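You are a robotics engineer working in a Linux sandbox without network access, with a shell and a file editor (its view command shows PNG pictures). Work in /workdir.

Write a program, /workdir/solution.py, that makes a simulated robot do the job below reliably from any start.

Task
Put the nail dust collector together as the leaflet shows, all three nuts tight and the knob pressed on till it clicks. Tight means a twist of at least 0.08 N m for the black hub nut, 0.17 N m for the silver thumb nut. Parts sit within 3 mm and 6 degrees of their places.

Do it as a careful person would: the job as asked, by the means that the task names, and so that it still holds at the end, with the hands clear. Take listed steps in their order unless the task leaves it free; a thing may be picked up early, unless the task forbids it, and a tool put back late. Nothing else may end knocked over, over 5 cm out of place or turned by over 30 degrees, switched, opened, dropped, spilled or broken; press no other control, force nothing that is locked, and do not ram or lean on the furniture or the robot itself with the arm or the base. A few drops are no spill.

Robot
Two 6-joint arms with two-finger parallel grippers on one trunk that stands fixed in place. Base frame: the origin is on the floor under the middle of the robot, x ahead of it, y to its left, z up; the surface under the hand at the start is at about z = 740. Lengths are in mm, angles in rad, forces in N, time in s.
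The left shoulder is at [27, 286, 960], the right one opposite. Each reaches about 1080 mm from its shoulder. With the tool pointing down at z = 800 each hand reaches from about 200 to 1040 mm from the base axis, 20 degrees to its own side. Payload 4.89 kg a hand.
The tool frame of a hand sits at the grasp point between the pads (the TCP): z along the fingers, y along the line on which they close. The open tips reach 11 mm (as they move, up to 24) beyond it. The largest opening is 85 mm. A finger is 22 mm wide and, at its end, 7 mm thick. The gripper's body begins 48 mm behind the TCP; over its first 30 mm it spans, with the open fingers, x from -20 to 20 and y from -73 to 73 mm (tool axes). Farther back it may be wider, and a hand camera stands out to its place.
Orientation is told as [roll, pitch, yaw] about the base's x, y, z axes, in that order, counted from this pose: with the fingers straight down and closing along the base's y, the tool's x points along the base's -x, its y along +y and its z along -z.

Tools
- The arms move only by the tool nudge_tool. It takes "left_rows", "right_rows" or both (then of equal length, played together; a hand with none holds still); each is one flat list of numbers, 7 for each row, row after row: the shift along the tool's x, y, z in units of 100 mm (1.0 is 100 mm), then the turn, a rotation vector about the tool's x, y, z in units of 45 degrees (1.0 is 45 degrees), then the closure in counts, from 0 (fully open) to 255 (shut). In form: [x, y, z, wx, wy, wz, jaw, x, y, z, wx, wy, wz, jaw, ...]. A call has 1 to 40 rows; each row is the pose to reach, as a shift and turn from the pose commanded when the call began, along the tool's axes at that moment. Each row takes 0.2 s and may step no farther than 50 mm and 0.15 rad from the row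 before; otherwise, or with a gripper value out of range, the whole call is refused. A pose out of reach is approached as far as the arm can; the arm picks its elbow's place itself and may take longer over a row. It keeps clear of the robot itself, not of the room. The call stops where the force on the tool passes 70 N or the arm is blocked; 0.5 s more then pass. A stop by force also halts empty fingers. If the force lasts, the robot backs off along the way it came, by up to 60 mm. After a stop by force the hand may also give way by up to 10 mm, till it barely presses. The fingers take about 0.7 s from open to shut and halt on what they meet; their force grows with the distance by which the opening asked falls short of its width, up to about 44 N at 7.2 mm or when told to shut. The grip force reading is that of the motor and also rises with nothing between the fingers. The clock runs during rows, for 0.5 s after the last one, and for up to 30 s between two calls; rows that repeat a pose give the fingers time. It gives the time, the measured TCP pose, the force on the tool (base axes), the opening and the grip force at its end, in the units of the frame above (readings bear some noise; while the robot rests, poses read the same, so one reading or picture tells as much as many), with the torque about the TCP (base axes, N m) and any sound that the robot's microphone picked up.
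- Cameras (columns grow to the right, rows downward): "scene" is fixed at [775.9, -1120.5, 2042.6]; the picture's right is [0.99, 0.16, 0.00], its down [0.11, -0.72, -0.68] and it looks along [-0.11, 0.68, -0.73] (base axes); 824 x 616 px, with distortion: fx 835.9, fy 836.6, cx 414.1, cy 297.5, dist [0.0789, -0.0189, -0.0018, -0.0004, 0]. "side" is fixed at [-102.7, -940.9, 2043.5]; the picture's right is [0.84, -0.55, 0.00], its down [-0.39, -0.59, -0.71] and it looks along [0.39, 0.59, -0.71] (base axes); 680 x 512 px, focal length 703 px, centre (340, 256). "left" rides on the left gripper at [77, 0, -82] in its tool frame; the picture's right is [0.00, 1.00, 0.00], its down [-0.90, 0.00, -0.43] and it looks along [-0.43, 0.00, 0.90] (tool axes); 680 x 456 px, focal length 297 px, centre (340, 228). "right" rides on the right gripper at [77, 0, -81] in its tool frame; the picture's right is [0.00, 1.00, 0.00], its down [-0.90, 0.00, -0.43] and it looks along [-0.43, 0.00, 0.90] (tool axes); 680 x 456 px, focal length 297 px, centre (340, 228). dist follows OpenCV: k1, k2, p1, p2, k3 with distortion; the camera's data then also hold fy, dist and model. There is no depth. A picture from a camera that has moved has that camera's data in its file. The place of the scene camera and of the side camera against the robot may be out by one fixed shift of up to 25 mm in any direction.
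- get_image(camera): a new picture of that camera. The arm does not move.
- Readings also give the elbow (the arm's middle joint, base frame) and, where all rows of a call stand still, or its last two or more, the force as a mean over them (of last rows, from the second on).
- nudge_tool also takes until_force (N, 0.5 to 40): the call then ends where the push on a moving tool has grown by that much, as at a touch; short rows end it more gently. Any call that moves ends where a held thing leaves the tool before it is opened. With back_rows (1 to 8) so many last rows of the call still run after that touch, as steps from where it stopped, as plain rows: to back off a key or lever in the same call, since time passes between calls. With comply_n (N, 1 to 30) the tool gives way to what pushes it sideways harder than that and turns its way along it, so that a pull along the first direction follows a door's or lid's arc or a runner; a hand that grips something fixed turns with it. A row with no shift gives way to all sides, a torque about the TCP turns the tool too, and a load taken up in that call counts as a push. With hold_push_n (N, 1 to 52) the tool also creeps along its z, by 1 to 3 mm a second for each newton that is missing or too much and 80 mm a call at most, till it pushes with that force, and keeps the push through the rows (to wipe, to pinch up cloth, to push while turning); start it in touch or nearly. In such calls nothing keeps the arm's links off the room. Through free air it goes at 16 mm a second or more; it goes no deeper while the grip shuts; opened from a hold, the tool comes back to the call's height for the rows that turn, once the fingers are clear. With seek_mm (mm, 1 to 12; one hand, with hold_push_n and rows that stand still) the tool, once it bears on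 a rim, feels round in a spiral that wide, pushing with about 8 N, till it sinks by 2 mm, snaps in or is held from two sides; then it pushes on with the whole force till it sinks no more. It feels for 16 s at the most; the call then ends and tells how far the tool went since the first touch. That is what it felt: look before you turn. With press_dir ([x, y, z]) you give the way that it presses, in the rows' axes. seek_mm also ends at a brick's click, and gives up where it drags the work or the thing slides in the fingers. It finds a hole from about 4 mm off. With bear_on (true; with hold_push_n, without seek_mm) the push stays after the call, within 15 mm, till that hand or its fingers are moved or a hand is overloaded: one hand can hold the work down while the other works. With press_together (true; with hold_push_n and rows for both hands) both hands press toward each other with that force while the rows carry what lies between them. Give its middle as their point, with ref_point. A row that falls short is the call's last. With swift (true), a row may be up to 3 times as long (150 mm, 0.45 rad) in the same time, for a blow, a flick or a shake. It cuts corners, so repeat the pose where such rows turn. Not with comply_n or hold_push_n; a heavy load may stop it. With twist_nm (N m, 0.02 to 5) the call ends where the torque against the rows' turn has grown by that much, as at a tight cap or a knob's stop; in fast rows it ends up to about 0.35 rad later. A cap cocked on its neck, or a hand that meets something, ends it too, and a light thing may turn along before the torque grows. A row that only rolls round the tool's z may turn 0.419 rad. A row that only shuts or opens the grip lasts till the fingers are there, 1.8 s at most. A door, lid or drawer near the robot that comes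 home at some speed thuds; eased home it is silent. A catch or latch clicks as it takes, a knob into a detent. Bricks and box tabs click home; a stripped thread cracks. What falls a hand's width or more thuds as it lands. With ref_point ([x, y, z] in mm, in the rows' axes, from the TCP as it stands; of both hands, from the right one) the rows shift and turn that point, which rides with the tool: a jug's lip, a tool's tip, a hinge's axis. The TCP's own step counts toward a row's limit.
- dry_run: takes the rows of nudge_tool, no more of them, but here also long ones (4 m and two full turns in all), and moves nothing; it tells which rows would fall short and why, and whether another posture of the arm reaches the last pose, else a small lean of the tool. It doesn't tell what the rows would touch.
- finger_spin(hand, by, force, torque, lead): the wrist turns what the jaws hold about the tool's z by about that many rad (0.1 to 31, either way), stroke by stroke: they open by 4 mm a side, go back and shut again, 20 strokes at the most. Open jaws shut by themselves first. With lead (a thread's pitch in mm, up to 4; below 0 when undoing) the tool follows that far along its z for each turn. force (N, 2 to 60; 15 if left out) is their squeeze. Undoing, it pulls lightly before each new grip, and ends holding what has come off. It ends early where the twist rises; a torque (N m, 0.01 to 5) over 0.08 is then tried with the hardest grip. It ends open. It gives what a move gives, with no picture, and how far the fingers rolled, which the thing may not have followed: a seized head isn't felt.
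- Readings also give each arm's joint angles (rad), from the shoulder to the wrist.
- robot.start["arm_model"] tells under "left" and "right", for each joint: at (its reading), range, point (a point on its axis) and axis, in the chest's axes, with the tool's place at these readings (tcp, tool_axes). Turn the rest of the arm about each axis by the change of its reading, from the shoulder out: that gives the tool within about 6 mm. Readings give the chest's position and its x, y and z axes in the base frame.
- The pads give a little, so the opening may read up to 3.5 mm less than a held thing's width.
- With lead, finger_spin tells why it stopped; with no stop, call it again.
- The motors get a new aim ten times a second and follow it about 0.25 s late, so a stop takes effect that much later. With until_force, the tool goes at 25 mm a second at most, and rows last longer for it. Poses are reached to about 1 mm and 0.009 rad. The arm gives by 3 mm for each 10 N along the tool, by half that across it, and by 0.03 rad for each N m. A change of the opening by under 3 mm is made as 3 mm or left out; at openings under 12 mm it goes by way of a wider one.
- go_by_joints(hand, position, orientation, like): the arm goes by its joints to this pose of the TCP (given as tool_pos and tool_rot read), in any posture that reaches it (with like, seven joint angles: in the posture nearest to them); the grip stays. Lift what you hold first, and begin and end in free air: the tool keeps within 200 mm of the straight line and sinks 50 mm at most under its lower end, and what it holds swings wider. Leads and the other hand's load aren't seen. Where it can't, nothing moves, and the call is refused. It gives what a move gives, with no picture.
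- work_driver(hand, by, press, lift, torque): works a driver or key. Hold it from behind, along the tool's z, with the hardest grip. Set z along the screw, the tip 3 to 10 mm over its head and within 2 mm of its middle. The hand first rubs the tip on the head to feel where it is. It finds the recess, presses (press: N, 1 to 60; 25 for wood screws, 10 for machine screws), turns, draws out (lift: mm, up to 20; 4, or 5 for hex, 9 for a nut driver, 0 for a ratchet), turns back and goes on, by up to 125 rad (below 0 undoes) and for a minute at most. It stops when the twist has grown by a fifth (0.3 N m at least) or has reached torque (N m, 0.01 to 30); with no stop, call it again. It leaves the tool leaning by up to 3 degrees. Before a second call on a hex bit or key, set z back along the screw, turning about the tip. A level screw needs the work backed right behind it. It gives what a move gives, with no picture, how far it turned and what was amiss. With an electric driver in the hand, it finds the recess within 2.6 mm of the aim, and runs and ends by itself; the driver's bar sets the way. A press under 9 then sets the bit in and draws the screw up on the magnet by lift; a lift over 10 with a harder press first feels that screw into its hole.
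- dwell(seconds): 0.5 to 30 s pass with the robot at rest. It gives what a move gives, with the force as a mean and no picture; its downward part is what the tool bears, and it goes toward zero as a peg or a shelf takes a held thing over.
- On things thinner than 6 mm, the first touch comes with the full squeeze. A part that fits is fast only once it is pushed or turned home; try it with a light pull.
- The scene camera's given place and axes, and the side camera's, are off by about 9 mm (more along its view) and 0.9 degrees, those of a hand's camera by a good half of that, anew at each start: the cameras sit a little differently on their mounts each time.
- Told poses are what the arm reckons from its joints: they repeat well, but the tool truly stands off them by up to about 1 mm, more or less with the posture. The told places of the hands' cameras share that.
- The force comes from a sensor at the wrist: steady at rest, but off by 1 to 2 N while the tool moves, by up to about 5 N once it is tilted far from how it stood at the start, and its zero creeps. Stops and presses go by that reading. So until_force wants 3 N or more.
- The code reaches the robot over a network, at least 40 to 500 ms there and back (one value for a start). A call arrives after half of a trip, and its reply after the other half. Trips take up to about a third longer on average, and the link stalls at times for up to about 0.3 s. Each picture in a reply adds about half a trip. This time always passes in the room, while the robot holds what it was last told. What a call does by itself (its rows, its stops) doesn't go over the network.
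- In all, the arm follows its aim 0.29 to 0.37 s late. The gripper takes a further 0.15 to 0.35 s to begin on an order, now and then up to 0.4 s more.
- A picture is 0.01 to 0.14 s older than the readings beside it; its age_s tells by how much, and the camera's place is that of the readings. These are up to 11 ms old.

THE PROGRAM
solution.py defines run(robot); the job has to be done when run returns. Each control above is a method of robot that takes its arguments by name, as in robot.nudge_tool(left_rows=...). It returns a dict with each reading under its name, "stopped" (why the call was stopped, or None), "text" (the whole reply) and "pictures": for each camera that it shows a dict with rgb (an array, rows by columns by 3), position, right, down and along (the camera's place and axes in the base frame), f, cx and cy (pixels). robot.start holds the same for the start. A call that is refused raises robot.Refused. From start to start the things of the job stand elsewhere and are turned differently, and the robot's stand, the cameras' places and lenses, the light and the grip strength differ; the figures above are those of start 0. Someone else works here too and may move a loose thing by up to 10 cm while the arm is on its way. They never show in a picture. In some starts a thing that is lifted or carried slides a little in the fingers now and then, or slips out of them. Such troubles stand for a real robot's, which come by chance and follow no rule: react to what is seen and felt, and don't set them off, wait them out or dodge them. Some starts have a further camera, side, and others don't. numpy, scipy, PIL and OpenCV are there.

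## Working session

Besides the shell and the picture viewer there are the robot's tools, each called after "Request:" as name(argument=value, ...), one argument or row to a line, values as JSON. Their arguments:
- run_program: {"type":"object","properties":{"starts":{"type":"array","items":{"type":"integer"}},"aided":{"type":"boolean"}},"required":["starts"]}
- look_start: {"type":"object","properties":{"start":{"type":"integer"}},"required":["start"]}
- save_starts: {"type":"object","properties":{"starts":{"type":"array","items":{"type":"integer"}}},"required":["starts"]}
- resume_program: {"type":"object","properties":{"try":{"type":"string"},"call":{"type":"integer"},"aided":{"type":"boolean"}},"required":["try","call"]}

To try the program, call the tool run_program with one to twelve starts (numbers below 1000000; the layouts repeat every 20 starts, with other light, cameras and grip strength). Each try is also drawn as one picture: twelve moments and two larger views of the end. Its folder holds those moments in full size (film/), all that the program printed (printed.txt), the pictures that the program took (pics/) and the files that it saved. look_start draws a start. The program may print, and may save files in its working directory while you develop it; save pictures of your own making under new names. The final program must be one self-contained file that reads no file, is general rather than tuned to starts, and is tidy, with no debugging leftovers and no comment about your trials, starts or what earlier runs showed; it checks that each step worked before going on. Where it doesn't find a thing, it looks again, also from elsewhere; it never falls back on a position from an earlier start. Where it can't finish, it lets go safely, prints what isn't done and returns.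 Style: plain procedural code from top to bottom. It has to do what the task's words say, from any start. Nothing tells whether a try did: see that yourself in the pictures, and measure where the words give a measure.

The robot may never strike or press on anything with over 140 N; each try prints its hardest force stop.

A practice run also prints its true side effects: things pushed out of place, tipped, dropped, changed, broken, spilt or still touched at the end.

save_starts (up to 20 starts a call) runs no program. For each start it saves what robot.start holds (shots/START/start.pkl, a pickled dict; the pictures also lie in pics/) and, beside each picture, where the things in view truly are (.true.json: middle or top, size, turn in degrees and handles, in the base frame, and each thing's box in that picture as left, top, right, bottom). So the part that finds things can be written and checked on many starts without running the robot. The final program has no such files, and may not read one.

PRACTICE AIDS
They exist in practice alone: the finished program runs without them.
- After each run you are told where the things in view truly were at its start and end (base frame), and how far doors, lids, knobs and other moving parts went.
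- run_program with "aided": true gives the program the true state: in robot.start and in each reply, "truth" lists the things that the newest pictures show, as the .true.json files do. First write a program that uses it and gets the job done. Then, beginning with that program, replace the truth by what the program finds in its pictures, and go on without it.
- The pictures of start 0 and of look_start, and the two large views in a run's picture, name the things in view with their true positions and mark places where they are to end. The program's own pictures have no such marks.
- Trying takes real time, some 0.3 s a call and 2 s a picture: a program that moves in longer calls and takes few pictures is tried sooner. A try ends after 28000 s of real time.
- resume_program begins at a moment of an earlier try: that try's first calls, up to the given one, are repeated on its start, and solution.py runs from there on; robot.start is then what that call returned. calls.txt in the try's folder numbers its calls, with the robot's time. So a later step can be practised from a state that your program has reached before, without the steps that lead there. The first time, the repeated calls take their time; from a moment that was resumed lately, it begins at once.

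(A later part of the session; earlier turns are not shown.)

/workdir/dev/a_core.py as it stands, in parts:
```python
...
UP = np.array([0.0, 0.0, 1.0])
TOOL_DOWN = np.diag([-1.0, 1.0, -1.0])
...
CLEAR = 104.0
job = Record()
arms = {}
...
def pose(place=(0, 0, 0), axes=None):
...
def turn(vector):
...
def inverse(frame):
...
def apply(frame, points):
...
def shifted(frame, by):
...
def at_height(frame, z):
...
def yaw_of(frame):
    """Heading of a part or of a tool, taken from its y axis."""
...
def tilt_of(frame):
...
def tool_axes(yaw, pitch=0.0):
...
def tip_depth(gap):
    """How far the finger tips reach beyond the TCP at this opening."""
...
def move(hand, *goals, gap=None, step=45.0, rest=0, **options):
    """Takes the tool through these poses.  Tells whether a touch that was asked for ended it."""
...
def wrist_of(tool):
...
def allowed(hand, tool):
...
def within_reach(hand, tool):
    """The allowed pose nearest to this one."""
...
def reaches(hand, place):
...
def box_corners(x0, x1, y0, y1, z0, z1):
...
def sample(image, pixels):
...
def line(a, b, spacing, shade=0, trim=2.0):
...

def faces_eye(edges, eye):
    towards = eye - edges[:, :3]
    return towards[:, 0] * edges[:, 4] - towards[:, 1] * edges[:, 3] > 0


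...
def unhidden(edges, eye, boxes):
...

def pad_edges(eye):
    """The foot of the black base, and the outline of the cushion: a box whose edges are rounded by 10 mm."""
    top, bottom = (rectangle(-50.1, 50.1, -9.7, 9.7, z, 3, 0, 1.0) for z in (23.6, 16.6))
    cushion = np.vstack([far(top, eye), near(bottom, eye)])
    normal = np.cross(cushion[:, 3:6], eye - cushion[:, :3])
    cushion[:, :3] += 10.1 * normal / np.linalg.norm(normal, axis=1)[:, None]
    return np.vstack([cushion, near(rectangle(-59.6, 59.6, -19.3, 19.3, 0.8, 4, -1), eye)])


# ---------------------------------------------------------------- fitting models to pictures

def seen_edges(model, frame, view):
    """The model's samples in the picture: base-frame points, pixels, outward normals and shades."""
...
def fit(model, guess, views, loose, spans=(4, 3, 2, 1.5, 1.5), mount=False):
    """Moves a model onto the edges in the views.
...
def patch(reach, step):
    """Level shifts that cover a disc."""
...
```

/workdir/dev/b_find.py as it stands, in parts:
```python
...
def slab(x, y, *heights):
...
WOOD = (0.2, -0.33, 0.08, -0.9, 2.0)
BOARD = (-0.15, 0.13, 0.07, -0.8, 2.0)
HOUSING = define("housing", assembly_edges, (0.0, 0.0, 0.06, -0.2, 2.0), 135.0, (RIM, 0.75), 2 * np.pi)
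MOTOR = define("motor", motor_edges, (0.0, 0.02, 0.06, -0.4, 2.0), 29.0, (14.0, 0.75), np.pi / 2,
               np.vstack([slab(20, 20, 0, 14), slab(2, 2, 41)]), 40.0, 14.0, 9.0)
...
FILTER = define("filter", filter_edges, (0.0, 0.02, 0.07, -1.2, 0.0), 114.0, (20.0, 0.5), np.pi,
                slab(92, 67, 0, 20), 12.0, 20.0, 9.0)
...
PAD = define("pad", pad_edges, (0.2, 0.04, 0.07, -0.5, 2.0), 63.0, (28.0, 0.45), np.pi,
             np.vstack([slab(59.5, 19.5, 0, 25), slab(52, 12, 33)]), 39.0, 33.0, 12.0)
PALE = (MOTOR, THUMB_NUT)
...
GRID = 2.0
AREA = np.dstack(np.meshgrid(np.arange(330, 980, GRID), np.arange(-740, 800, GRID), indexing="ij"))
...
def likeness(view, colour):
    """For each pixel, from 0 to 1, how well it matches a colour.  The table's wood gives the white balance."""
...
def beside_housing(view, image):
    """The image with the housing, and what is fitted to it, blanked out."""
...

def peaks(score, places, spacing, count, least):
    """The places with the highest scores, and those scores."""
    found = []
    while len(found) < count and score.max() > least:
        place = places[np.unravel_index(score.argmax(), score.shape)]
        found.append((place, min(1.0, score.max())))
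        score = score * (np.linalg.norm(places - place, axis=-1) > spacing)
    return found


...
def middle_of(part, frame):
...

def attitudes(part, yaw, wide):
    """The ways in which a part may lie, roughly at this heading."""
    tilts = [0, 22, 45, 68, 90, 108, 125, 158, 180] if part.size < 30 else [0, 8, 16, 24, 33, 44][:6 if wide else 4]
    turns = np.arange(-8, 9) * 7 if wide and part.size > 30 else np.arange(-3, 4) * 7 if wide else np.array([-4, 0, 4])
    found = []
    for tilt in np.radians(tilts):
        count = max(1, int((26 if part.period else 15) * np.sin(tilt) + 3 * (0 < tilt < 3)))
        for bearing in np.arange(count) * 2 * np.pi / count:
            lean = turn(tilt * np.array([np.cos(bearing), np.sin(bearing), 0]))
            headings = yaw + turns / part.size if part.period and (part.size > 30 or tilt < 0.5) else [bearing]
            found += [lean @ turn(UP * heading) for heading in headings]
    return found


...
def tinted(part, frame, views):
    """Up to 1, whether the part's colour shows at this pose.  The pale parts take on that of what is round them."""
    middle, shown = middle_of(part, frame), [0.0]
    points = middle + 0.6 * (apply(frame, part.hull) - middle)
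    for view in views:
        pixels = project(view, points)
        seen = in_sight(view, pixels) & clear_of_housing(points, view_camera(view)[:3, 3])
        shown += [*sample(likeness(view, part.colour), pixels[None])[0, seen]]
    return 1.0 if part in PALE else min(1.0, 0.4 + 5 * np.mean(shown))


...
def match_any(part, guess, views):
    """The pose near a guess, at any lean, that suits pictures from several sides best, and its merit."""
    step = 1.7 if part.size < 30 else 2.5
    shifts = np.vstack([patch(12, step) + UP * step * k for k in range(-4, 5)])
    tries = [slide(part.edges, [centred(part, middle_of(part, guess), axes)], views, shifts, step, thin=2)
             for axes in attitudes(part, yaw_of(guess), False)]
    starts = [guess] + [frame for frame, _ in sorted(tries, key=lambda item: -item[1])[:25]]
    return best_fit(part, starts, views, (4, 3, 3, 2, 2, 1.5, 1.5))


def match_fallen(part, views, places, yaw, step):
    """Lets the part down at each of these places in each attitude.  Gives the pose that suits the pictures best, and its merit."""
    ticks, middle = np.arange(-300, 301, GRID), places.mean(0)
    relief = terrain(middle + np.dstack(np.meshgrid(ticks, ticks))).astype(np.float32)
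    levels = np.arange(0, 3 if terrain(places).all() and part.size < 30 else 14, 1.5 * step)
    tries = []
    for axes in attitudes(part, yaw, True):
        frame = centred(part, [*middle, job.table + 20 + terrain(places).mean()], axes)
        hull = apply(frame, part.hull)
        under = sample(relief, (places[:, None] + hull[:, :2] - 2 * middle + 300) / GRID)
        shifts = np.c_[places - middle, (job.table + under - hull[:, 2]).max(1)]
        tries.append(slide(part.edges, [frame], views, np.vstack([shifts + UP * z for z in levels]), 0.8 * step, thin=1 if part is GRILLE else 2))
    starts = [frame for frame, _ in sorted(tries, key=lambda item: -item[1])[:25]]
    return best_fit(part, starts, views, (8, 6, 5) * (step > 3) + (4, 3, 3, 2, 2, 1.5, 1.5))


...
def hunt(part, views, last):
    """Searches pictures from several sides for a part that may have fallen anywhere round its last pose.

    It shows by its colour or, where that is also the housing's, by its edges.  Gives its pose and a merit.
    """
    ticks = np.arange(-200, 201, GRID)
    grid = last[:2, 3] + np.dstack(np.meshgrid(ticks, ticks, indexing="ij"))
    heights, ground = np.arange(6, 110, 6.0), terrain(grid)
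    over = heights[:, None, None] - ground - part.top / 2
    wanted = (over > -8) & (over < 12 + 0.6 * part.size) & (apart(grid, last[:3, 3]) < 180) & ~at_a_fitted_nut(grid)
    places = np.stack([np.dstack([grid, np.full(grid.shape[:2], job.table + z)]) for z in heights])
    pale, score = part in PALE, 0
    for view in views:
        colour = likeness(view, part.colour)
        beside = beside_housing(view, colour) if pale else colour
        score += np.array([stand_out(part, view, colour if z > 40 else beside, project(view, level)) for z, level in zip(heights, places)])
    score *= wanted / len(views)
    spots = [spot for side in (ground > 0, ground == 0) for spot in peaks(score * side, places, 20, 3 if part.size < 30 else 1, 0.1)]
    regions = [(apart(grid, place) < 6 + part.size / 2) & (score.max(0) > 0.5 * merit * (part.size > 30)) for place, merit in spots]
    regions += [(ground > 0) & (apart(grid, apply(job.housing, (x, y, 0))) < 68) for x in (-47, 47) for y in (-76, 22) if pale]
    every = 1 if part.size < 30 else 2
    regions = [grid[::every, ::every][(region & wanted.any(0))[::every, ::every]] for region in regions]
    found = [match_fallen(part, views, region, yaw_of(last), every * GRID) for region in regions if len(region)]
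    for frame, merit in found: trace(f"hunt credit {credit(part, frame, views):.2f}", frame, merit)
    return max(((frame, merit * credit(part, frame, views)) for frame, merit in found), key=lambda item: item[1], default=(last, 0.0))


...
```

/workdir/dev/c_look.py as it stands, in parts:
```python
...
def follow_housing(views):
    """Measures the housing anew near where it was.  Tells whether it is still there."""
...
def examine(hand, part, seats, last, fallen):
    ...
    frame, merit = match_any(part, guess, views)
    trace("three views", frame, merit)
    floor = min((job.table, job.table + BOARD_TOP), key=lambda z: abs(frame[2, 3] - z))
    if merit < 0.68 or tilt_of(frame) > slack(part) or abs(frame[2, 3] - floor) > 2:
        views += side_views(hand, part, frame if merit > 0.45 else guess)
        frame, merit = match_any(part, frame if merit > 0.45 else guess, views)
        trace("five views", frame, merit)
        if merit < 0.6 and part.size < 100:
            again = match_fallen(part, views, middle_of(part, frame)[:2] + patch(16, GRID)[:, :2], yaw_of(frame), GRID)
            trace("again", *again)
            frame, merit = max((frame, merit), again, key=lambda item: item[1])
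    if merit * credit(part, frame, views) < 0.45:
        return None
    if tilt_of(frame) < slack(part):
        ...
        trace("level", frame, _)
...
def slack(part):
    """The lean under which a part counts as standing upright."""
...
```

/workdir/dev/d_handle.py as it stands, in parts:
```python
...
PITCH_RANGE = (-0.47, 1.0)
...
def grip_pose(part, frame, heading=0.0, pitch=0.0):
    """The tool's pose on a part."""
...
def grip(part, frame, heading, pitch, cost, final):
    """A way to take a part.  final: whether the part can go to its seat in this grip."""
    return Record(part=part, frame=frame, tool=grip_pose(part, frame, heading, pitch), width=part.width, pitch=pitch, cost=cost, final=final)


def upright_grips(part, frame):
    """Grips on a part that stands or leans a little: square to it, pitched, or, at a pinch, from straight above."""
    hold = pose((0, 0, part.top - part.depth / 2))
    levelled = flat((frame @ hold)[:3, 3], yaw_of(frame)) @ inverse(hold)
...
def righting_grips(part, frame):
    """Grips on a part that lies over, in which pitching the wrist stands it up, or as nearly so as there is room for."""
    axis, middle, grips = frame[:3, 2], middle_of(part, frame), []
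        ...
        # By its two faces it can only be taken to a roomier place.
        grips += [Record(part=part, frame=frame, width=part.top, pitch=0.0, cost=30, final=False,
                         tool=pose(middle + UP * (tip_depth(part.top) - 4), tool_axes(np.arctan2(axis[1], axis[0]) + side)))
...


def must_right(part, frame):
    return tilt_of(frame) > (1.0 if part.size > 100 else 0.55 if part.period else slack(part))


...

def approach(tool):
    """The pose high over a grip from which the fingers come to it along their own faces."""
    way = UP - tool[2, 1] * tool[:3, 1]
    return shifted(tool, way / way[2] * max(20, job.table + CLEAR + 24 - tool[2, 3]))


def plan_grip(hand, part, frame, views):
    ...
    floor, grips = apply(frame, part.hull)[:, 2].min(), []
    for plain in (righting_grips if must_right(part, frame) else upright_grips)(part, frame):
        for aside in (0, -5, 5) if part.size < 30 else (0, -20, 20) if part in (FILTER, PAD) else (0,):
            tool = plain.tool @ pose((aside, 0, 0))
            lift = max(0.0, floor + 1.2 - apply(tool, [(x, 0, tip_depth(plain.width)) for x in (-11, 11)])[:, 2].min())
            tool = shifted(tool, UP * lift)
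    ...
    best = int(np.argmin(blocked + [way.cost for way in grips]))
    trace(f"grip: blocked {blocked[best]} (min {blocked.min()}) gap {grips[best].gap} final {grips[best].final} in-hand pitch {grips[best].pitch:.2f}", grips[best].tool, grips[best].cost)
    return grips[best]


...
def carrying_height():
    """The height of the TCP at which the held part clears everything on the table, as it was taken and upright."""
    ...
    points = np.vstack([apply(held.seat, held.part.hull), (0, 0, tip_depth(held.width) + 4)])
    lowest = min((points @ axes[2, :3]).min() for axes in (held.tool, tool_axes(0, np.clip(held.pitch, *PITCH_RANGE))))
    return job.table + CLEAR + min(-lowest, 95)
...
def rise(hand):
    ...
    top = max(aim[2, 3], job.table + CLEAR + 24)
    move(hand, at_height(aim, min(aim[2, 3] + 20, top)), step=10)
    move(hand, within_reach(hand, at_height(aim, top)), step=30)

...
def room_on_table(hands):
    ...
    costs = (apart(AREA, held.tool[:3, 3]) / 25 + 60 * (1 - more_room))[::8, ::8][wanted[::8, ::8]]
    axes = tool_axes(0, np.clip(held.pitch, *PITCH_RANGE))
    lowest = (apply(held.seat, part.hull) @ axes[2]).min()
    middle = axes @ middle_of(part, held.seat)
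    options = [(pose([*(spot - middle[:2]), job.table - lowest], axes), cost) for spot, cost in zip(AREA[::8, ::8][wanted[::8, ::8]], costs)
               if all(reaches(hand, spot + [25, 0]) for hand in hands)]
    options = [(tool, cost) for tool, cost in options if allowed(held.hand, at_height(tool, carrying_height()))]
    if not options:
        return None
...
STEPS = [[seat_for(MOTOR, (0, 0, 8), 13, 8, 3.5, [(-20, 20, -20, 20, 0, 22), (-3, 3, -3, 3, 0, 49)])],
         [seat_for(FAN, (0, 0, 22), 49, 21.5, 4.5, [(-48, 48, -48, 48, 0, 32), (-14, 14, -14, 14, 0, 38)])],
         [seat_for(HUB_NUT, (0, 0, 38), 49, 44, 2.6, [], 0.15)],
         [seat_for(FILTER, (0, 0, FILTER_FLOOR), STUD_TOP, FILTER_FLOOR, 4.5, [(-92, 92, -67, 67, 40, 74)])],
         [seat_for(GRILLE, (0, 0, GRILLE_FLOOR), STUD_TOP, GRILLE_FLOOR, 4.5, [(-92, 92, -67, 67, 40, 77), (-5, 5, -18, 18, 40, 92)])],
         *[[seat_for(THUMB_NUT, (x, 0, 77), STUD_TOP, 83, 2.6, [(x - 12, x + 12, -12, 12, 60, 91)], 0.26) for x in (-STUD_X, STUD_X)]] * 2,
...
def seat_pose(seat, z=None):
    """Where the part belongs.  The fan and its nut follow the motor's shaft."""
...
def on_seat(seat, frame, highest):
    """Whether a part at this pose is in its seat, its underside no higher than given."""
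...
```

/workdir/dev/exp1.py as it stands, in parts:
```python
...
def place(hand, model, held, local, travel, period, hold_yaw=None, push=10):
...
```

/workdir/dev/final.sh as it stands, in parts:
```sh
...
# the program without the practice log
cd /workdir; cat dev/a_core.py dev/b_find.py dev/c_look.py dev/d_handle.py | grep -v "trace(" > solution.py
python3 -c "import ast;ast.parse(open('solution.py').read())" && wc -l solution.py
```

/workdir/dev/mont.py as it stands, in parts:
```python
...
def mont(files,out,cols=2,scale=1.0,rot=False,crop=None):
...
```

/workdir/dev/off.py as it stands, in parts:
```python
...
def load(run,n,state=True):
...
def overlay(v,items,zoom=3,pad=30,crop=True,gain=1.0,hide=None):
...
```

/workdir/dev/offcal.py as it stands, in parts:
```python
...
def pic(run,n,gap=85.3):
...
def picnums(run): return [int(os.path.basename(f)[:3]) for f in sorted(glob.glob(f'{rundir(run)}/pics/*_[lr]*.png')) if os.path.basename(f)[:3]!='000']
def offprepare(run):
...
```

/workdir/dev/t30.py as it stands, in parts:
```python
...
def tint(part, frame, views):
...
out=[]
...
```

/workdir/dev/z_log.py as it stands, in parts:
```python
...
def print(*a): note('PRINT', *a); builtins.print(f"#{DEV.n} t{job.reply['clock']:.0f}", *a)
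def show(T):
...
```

View /workdir/dev/m1.png

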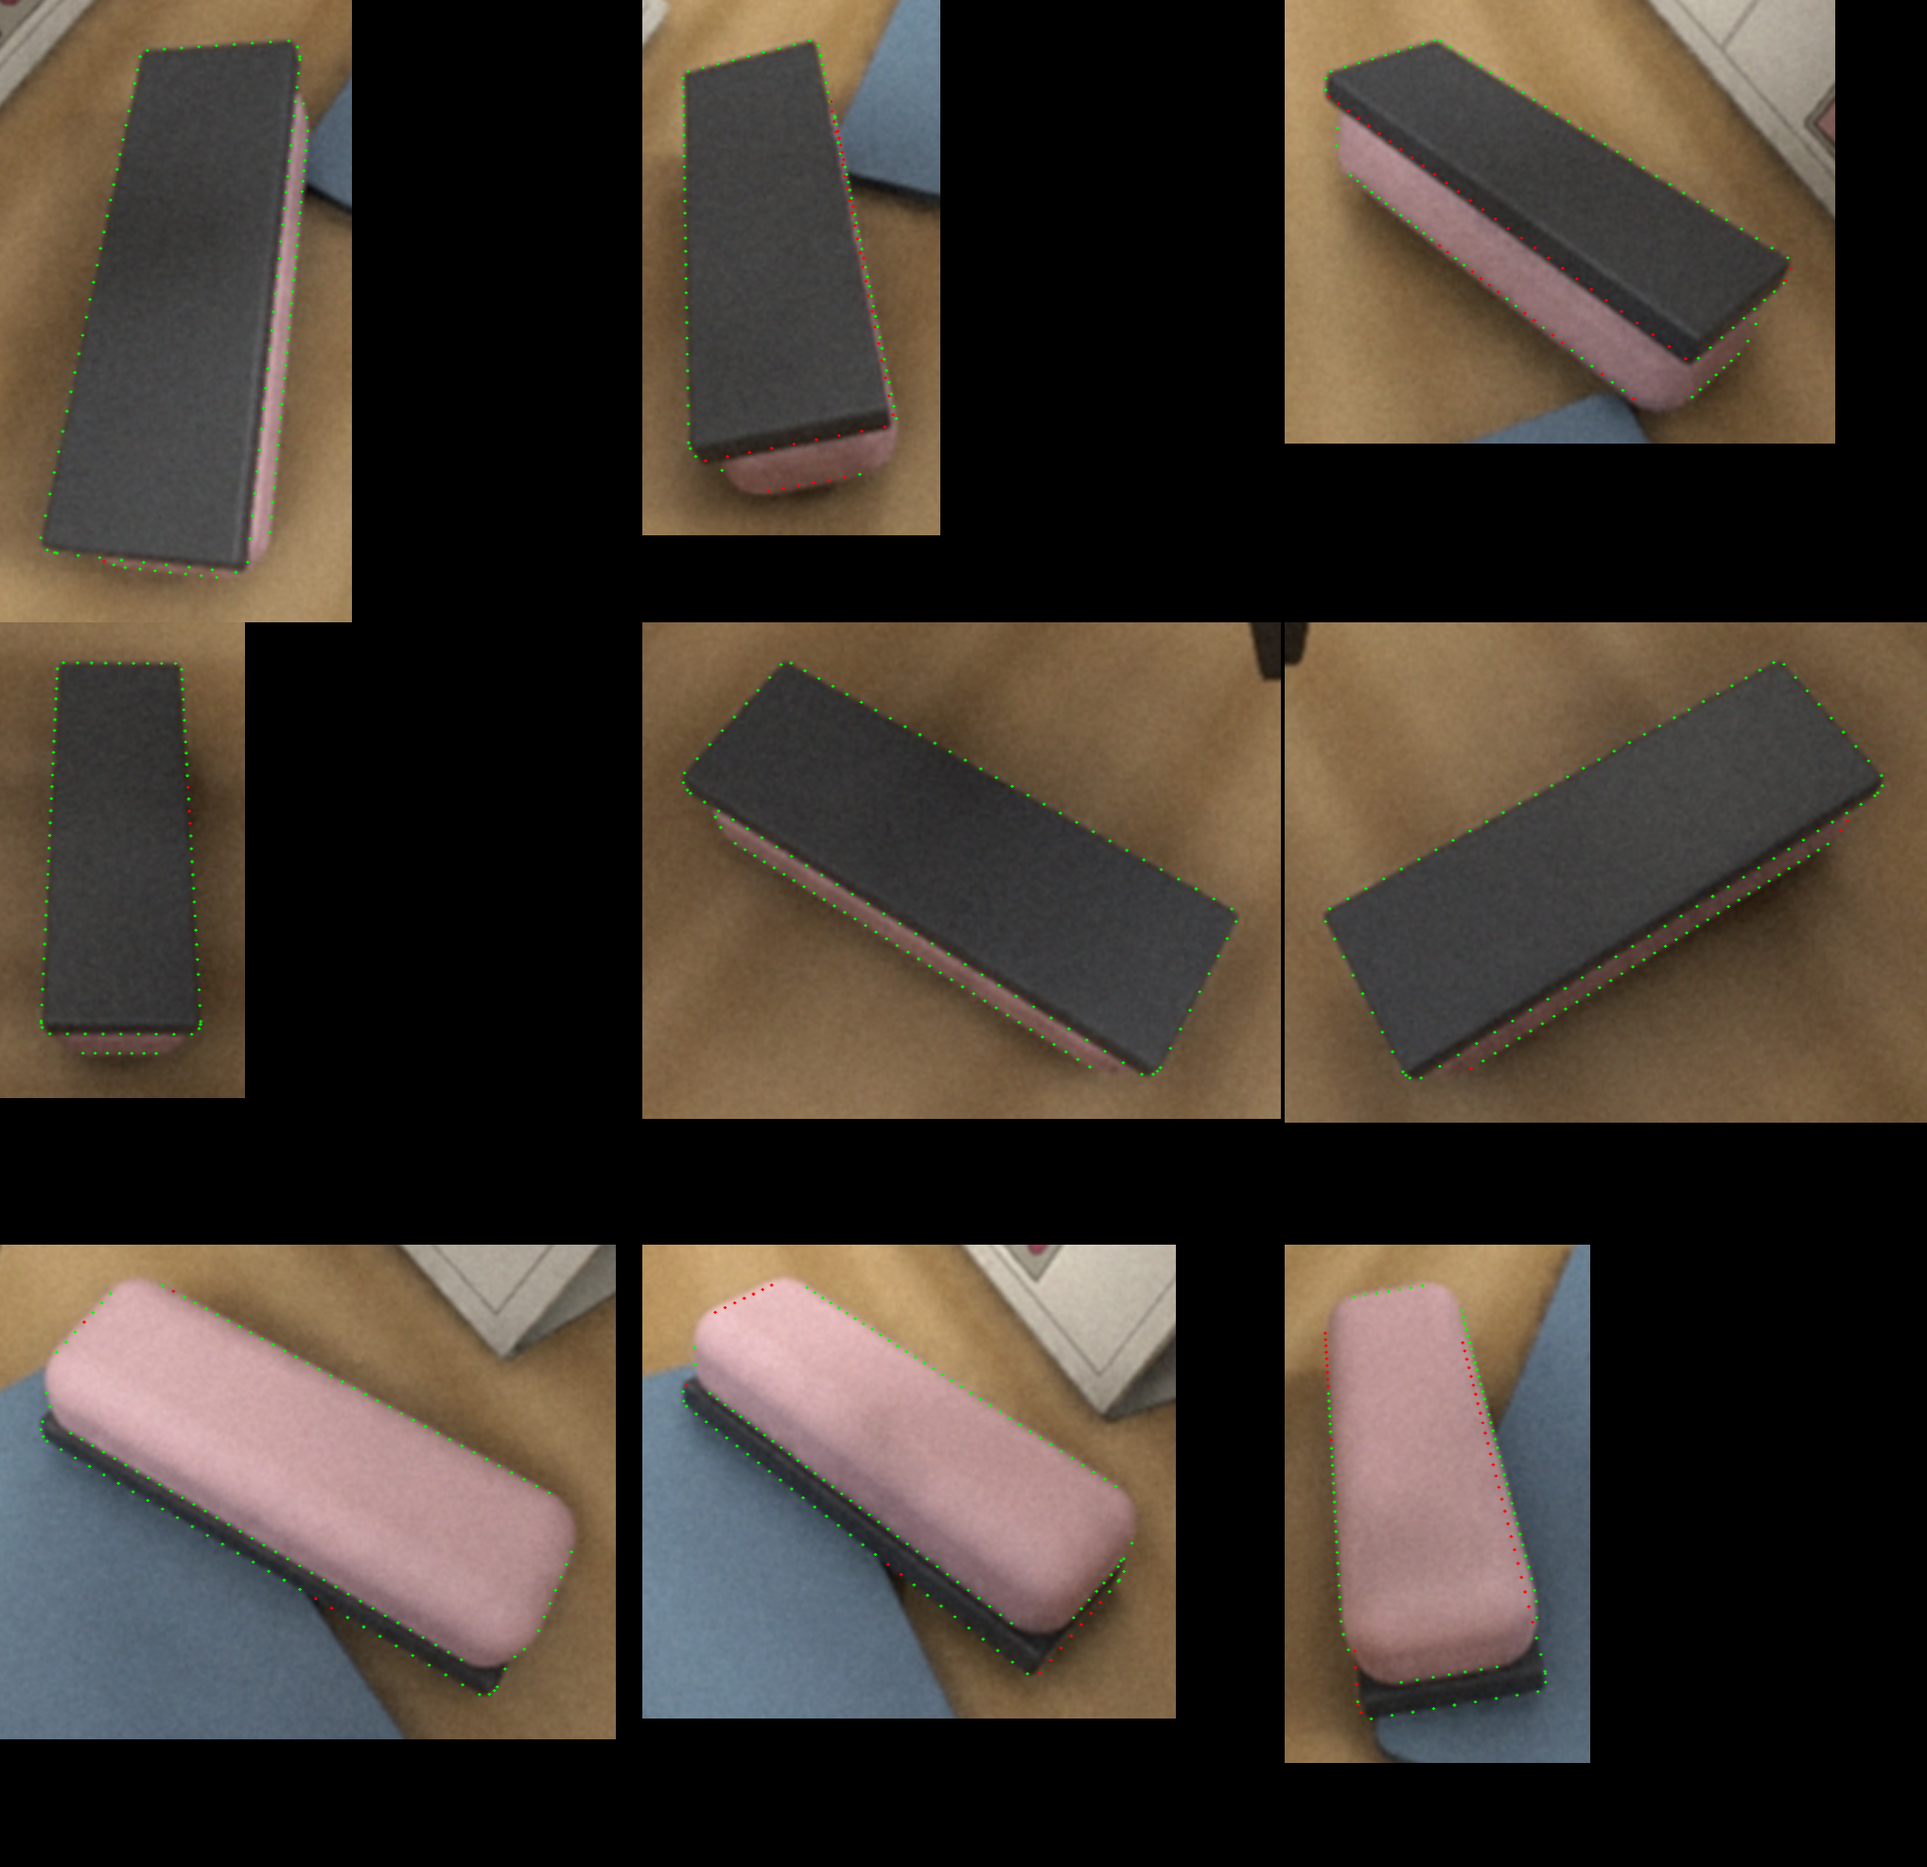

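```bash
cd /workdir; python3 - <<'E'
import re
def sub(f,a,b,n=1):
    s=open(f).read(); assert s.count(a)>=1,(f,a); assert n==0 or s.count(a)==n,(f,a,s.count(a)); open(f,'w').write(s.replace(a,b))
A,B,C,D=['dev/'+x for x in ('a_core.py','b_find.py','c_look.py','d_handle.py')]
s=open(A).read(); i=s.index('def pad_edges'); j=s.index('# ---------------------------------------------------------------- fitting models')
s=s[:i]+'''PLATE_CORE = box_edges(58.2, 18, 2, 5.7, 4, -1)
CUSHION_CORE = box_edges(50, 10, 16.2, 22, 3)
CUSHION = [(-57.5, 57.5, -17.5, 17.5, 8.5, 29.5), (-52, 52, -20.2, 20.2, 14, 24), (-60.2, 60.2, -12, 12, 14, 24)]


def pad_edges(eye):
    """A rounded cushion on a black plate."""
    return np.vstack([unhidden(rounded(PLATE_CORE, 2, eye), eye, CUSHION),
                      unhidden(rounded(CUSHION_CORE, 10, eye), eye, [(-60, 60, -20, 20, 0, 8)])])


'''+s[j:]
open(A,'w').write(s)
sub(A,'''def faces_eye(edges, eye):''','''def box_edges(x, y, z0, z1, spacing, shade=0):
    """The twelve edges of a box, each in both directions."""
    corners = box_corners(-x, x, -y, y, z0, z1)
    return np.vstack([line(a, b, spacing, shade, 0) for a in corners for b in corners if np.count_nonzero(a - b) == 1])


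def rounded(core, radius, eye):
    """The outline of the body that lies within this radius of a box."""
    points, tangents = core[:, :3], core[:, 3:6]
    across = np.cross(tangents, eye - points)
    distance = np.maximum(np.linalg.norm(across, axis=1, keepdims=True), radius)
    normals = (across * np.sqrt(distance ** 2 - radius ** 2) + np.cross(across, tangents) * radius) / distance ** 2
    outermost = (normals * (points - points.mean(0)) > -1e-6).all(1)
    return np.c_[points + radius * normals, core[:, 3:]][outermost]


def faces_eye(edges, eye):''')
sub(B,'''np.vstack([slab(59.5, 19.5, 0, 25), slab(52, 12, 33)]), 39.0, 33.0, 12.0)''','''np.vstack([slab(59.5, 19.5, 0, 24), slab(52, 12, 32)]), 39.0, 32.0, 11.5)''')
sub(B,'''BOARD = (-0.15, 0.13, 0.07, -0.8, 2.0)
''','''BOARD = (-0.15, 0.13, 0.07, -0.8, 2.0)
PLATE = (0.0, 0.0, 0.12, -9.0, -0.2)
''')
sub(B,'''def peaks(score''','''def tint(part, view):
    """For each pixel, how well it matches the part.  A pad that lies over shows its black plate."""
    colour = likeness(view, part.colour)
    return np.maximum(colour, beside_housing(view, likeness(view, PLATE))) if part is PAD else colour


def peaks(score''')
sub(B,'''def attitudes(part, yaw, wide):
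    """The ways in which a part may lie, roughly at this heading."""
''','''def pad_attitudes(frame, wide):
    """The pad may have rolled to any side, and may lean along its length."""
    yaws = np.arctan2(frame[1, 0], frame[0, 0]) + (np.arange(28) * np.pi / 28 if wide else np.arange(-1, 2) * 0.06)
    pitches = np.arange(-5, 6) * 0.15 if wide else np.arange(-2, 3) * 0.07 - np.arcsin(np.clip(frame[2, 0], -1, 1))
    rolls = np.radians(np.arange(0, 360, 30 if wide else 15))
    return Rotation.from_euler("ZYX", [(yaw, pitch, roll) for yaw in yaws for pitch in pitches for roll in rolls]).as_matrix()


def attitudes(part, frame, wide):
    """The ways in which a part may lie, roughly at the heading of this pose."""
    if part is PAD:
        return pad_attitudes(frame, wide)
''')
sub(B,'headings = yaw + turns','headings = yaw_of(frame) + turns')
sub(B,'attitudes(part, yaw_of(guess), False)','attitudes(part, guess, False)')
sub(B,'def match_fallen(part, views, places, yaw, step):','def match_fallen(part, views, places, last, step):')
sub(B,'attitudes(part, yaw, True)','attitudes(part, last, True)')
sub(B,'region, yaw_of(last), every * GRID)','region, last, every * GRID)')
sub(C,'patch(16, GRID)[:, :2], yaw_of(frame), GRID)','patch(16, GRID)[:, :2], frame, GRID)')
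sub(B,'shown += [*sample(likeness(view, part.colour), pixels[None])[0, seen]]','shown += [*sample(tint(part, view), pixels[None])[0, seen]]')
sub(B,'''        colour = likeness(view, part.colour)
        beside =''','''        colour = tint(part, view)
        beside =''')
# grips
sub(D,'''    """A way to take a part.  final: whether the part can go to its seat in this grip."""
    return Record(part=part, frame=frame, tool=grip_pose(part, frame, heading, pitch), width=part.width, pitch=pitch, cost=cost, final=final)
''','''    """A way to take a part.

    final: whether the part can go to its seat in this grip.  down: the tool's axes for standing it on the table.
    """
    return Record(part=part, frame=frame, tool=grip_pose(part, frame, heading, pitch), width=part.width,
                  down=tool_axes(0, np.clip(pitch, *PITCH_RANGE)), cost=cost, final=final)
''')
sub(D,'width=part.top, pitch=0.0, cost=30','width=part.top, down=TOOL_DOWN, cost=30')
sub(D,'''def must_right(part, frame):
    return tilt_of(frame) > (1.0 if part.size > 100 else 0.55 if part.period else slack(part))
''','''def tipping_grips(frame):
    """Grips on the pad when it lies over.

    By its middle it can be taken to a roomier place; by one end, stood leaning so that it tips onto its plate.
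    """
    quarters = round(np.arctan2(frame[2, 1], frame[2, 2]) / (np.pi / 2))
    width, height = (PAD.top, PAD.width) if quarters % 2 else (PAD.width, PAD.top)
    lying = pose(middle_of(PAD, frame), frame[:3, :3] @ turn([-quarters * np.pi / 2, 0, 0]))
    grips = []
    for heading, end in ((0, 1), (np.pi, -1)):
        for along, pitch in [(0, pitch) for pitch in np.arange(-3, 4) * 0.3] + [(35, 1.0), (35, 0.85)] * (quarters != 0):
            tool = lying @ pose((end * along, 0, height / 2 - 9), tool_axes(heading, pitch)) @ pose((0, 0, 6 - tip_depth(width)))
            leaning = turn([0, -end * (2.05 - pitch), 0]) @ frame[:3, :3].T @ tool[:3, :3]
            down = turn(-UP * yaw_of(leaning)) @ leaning if along else tool_axes(np.pi / 2, np.clip(pitch, *PITCH_RANGE))
            cost = 20 * (1 - pitch) if along else 28 + 10 * (1 + tool[2, 2]) + 2 * abs(pitch)
            grips.append(Record(part=PAD, frame=frame, tool=tool, width=width, down=down, cost=cost, final=False))
    return grips


def possible_grips(part, frame):
    if tilt_of(frame) < (1.0 if part.size > 100 else 0.55 if part.period else slack(part)):
        return upright_grips(part, frame)
    return tipping_grips(frame) if part is PAD else righting_grips(part, frame)
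''')
sub(D,'''def approach(tool):
    """The pose high over a grip from which the fingers come to it along their own faces."""
    way = UP - tool[2, 1] * tool[:3, 1]
    return shifted(tool, way / way[2] * max(20, job.table + CLEAR + 24 - tool[2, 3]))
''','''def drawn_up(tool, height):
    """The pose this much higher to which the fingers go along their own faces."""
    way = UP - tool[2, 1] * tool[:3, 1]
    return shifted(tool, way / way[2] * height)


def approach(tool):
    return drawn_up(tool, max(20, job.table + CLEAR + 24 - tool[2, 3]))
''')
sub(D,'''    for plain in (righting_grips if must_right(part, frame) else upright_grips)(part, frame):
''','''    for plain in possible_grips(part, frame):
''')
sub(D,'''            tool = plain.tool @ pose((aside, 0, 0))
''','''            tool = shifted(plain.tool, aside * (plain.tool[:3, 0] if part.size < 30 else frame[:3, int(part is FILTER)]))
''')
sub(D,' in-hand pitch {grips[best].pitch:.2f}',' down {grips[best].down[:, 2]}')
sub(D,'for axes in (held.tool, tool_axes(0, np.clip(held.pitch, *PITCH_RANGE))))','for axes in (held.tool, held.down))')
sub(D,'''    move(hand, at_height(aim, min(aim[2, 3] + 20, top)), step=10)
    move(hand, within_reach(hand, at_height(aim, top)), step=30)''','''    move(hand, drawn_up(aim, min(20, top - aim[2, 3])), step=10)
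    move(hand, within_reach(hand, at_height(arms[hand].aim, top)), step=30)''')
sub(D,'''    axes = tool_axes(0, np.clip(held.pitch, *PITCH_RANGE))
    lowest = (apply(held.seat, part.hull) @ axes[2]).min()
    middle = axes @ middle_of(part, held.seat)
    options = [(pose([*(spot - middle[:2]), job.table - lowest], axes), cost) for spot, cost in zip(AREA[::8, ::8][wanted[::8, ::8]], costs)
               if all(reaches(hand, spot + [25, 0]) for hand in hands)]
    options = [(tool, cost) for tool, cost in options if allowed(held.hand, at_height(tool, carrying_height()))]
''','''    lowest = (apply(held.seat, part.hull) @ held.down[2]).min()
    middle = held.down @ middle_of(part, held.seat)
    options = [(pose([*(spot - middle[:2]), job.table - lowest], held.down), cost)
               for spot, cost in zip(AREA[::8, ::8][wanted[::8, ::8]], costs) if all(reaches(hand, spot + [25, 0]) for hand in hands)]
    options = [(tool, cost) for tool, cost in options if allowed(held.hand, at_height(tool, carrying_height())) and wrist_of(tool)[0] > 320]
''')
E
grep -n "pitch" dev/d_handle.py | cut -c1-160
cat > dev/t35.py <<'E'
exec(open('/workdir/dev/offcal.py').read())
tr=trace
def test(name,views):
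    seat=STEPS[8][0]; global trace; trace=lambda *a:None
    job.taken.append(seat); follow_housing(views); job.taken.pop(); out=[]
    for spans in ((5,4,3,2,1.5,1.5),(3,2,1.5,1.5)):
        frame,support=fit(PAD.edges,seat_pose(seat),views,(3,3,3,1e-3,1e-3,.05),spans)
        out.append(f"{show(inverse(job.housing)@frame)} {support:.2f} {tinted(PAD,frame,views):.2f} {on_seat(seat,frame,seat.place[2])}")
    print(name,*out,sep=' | ')
for d in sorted(glob.glob('runs/012_*')):
    ns=[int(os.path.basename(f)[1:4]) for f in sorted(glob.glob(d+'/v*.pkl'))][-2:]; test(d,[load(d,n) for n in ns])
for d in sorted(glob.glob('runs/015_*')):
    if d.endswith('208'): continue
    trace=lambda *a:None; offprepare(d); job.taken=[st[0] for st in STEPS[:5]]+STEPS[5]+STEPS[7]; test(d,[pic(d,n) for n in picnums(d)[-2:]])
E
python3 dev/t35.py
```

```text
37:def grip_pose(part, frame, heading=0.0, pitch=0.0):
39:    return frame @ pose((0, 0, part.top - part.depth / 2), tool_axes(heading, pitch)) @ pose((0, 0, part.depth / 2 - tip_depth(part.width)))
42:def grip(part, frame, heading, pitch, cost, final):
47:    return Record(part=part, frame=frame, tool=grip_pose(part, frame, heading, pitch), width=part.width,
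48:                  down=tool_axes(0, np.clip(pitch, *PITCH_RANGE)), cost=cost, final=final)
52:    """Grips on a part that stands or leans a little: square to it, pitched, or, at a pinch, from straight above."""
57:        grips += [grip(part, frame, heading, pitch, 25 * abs(pitch) + 15 * (pitch != 0), abs(pitch) < 0.2 or part.size > 100)
58:                  for pitch in (0.0, -0.15, 0.15, -0.3, 0.3, -0.45, 0.45)]
64:    """Grips on a part that lies over, in which pitching the wrist stands it up, or as nearly so as there is room for."""
71:            for pitch in [*np.linspace(*PITCH_RANGE, 10), 0.0, np.clip(sign * lean, *PITCH_RANGE)]:
72:                in_hand = wrap(pitch - sign * lean)
75:                grips.append(grip(part, hinged, heading, in_hand, (8 if left > 0.45 else 0) + 6 * left + abs(pitch) + 0.5 * abs(down), False))
94:        for along, pitch in [(0, pitch) for pitch in np.arange(-3, 4) * 0.3] + [(35, 1.0), (35, 0.85)] * (quarters != 0):
95:            tool = lying @ pose((end * along, 0, height / 2 - 9), tool_axes(heading, pitch)) @ pose((0, 0, 6 - tip_depth(width)))
96:            leaning = turn([0, -end * (2.05 - pitch), 0]) @ frame[:3, :3].T @ tool[:3, :3]
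97:            down = turn(-UP * yaw_of(leaning)) @ leaning if along else tool_axes(np.pi / 2, np.clip(pitch, *PITCH_RANGE))
98:            cost = 20 * (1 - pitch) if along else 28 + 10 * (1 + tool[2, 2]) + 2 * abs(pitch)
425:    """Runs the nut down its thread from this height, stroke by stroke, and tightens it.  The pitch is 1 mm."""
runs/012_start102 | [-24.33 -97.79  48.  ] yaw -0.5 tilt 0.0 0.84 1.00 True | [-24.32 -97.79  47.99] yaw -0.5 tilt 0.0 0.83 1.00 True
runs/012_start104 | [-24.03 -99.2   50.44] yaw -0.3 tilt 0.0 0.79 1.00 False | [-24.11 -98.76  49.13] yaw -0.2 tilt 0.0 0.68 1.00 True
runs/012_start105 | [-23.27 -97.8   48.13] yaw 0.1 tilt 0.0 0.79 1.00 True | [-24.26 -97.8   48.15] yaw 0.1 tilt 0.0 0.76 1.00 True
runs/012_start106 | [-23.46 -97.55  48.24] yaw 0.2 tilt 0.0 0.66 1.00 True | [-23.45 -97.55  48.24] yaw 0.2 tilt 0.0 0.66 1.00 True
runs/012_start107 | [-25.3  -97.84  48.14] yaw -0.1 tilt 0.0 0.79 1.00 True | [-24.57 -97.89  48.32] yaw -0.1 tilt 0.0 0.72 1.00 True
runs/012_start108 | [-24.73 -98.13  48.85] yaw -0.5 tilt 0.0 0.78 1.00 True | [-24.58 -98.15  48.89] yaw -0.5 tilt 0.0 0.78 1.00 True
runs/012_start109 | [-24.   -98.21  48.82] yaw -0.7 tilt 0.0 0.64 1.00 True | [-23.99 -97.94  49.08] yaw -0.4 tilt 0.0 0.61 1.00 True
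runs/012_start111 | [-25.06 -97.76  48.31] yaw -0.1 tilt 0.0 0.86 1.00 True | [-25.06 -97.77  48.31] yaw -0.1 tilt 0.0 0.86 1.00 True
runs/012_start112 | [-24.75 -98.42  47.65] yaw 0.4 tilt 0.0 0.78 1.00 True | [-24.59 -98.43  47.62] yaw 0.4 tilt 0.0 0.80 1.00 True
runs/012_start116 | [-22.75 -97.89  49.15] yaw 0.4 tilt 0.0 0.62 1.00 True | [-24.79 -98.59  47.06] yaw 0.6 tilt 0.0 0.62 1.00 True
runs/012_start118 | [-23.19 -97.38  49.06] yaw 0.1 tilt 0.0 0.67 1.00 True | [-23.22 -97.74  49.14] yaw -0.5 tilt 0.0 0.63 1.00 True
runs/012_start119 | [-25.15 -98.01  50.59] yaw 0.1 tilt 0.0 0.60 1.00 False | [-24.01 -97.91  50.89] yaw 0.1 tilt 0.0 0.61 1.00 False
runs/015_start200 | [-24.19 -97.85  49.11] yaw -0.1 tilt 0.0 0.66 1.00 True | [-24.19 -97.85  49.11] yaw -0.1 tilt 0.0 0.66 1.00 True
runs/015_start201 | [-24.81 -97.31  49.38] yaw 0.4 tilt 0.0 0.63 1.00 True | [-24.96 -97.71  46.61] yaw -0.1 tilt 0.0 0.51 1.00 True
runs/015_start202 | [-24.13 -98.03  48.58] yaw -0.1 tilt 0.0 0.80 1.00 True | [-24.12 -98.02  48.57] yaw -0.1 tilt 0.0 0.80 1.00 True
runs/015_start203 | [-24.13 -97.27  48.2 ] yaw -0.0 tilt 0.0 0.75 1.00 True | [-24.13 -97.27  48.2 ] yaw -0.0 tilt 0.0 0.77 1.00 True
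runs/015_start204 | [-22.61 -98.4   52.24] yaw 0.1 tilt 0.0 0.58 1.00 False | [-23.31 -98.89  48.61] yaw -0.3 tilt 0.0 0.36 1.00 True
runs/015_start205 | [-23.38 -98.92  47.39] yaw -0.1 tilt 0.0 0.74 1.00 True | [-23.43 -98.92  47.39] yaw -0.1 tilt 0.0 0.76 1.00 True
runs/015_start206 | [-24.65 -97.13  49.49] yaw -0.1 tilt 0.0 0.67 1.00 True | [-24.44 -98.84  47.15] yaw 0.0 tilt 0.0 0.38 1.00 True
runs/015_start207 | [-23.62 -97.84  48.42] yaw -0.1 tilt 0.0 0.90 1.00 True | [-23.62 -97.84  48.42] yaw -0.1 tilt 0.0 0.90 1.00 True
runs/015_start209 | [-23.31 -97.99  47.71] yaw -0.8 tilt 0.0 0.60 1.00 True | [-23.37 -98.6   46.37] yaw -0.6 tilt 0.0 0.60 1.00 True
runs/015_start210 | [-23.88 -97.87  47.79] yaw -0.1 tilt 0.0 0.90 1.00 True | [-23.88 -97.87  47.79] yaw -0.1 tilt 0.0 0.89 1.00 True
runs/015_start211 | [-23.65 -97.9   49.  ] yaw -0.1 tilt 0.0 0.87 1.00 True | [-23.65 -97.9   49.  ] yaw -0.1 tilt 0.0 0.86 1.00 True
```

```bash
cd /workdir; cat > dev/t36.py <<'E'
exec(open('/workdir/dev/offcal.py').read())
ims=[]
def test(views):
    seat=STEPS[8][0]; print('before',show(job.housing))
    job.taken.append(seat); follow_housing(views); 
    H=[seen_edges(assembly_edges,job.housing,v) for v in views]; 
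    for v in views: 
        im=overlay(v,[(assembly_edges,job.housing),(PAD.edges,seat_pose(seat))],3,10); ims.append(im)
    job.taken.pop()
d='runs/012_start104'; ns=[int(os.path.basename(f)[1:4]) for f in sorted(glob.glob(d+'/v*.pkl'))][-2:]; V=[load(d,n) for n in ns]; print([t for t in V[0].d['truth'] if t['name'] in('wrist pad','collector housing')]); test(V)
d='runs/015_start204'; offprepare(d); job.taken=[st[0] for st in STEPS[:5]]+STEPS[5]+STEPS[7]; test([pic(d,n) for n in picnums(d)[-2:]])
mont(ims,'dev/m1.png',2,.75)
E
python3 dev/t36.py
```

```text
[{'name': 'collector housing', 'centre': [698.0, 155.0, 784.0], 'size': [188.0, 196.0, 88.0], 'yaw': -101.0, 'tilt': 0, 'foot_top_z': [740.0, 828.0]}, {'name': 'wrist pad', 'centre': [633.0, 192.0, 803.0], 'size': [119.0, 39.0, 33.0], 'yaw': -101.0, 'tilt': 0, 'foot_top_z': [787.0, 820.0]}]
before [724.34 148.43 740.8 ] yaw -101.5 tilt 0.0
housing [724.24 148.71 742.01] yaw -101.4 tilt 0.0 0.62
housing alone [724.23 149.32 741.48] yaw -101.2 tilt 0.0 0.77
calibrated left [724.76 150.39 740.03] yaw -101.5 tilt 0.1 0.95
calibrated right [724.68 150.27 740.07] yaw -101.3 tilt 0.0 0.94
before [724.68 150.27 740.05] yaw -101.3 tilt 0.0
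housing [724.06 150.42 742.47] yaw -101.7 tilt 0.0 0.78
housing alone [723.93 150.4  743.12] yaw -101.7 tilt 0.0 0.80
```

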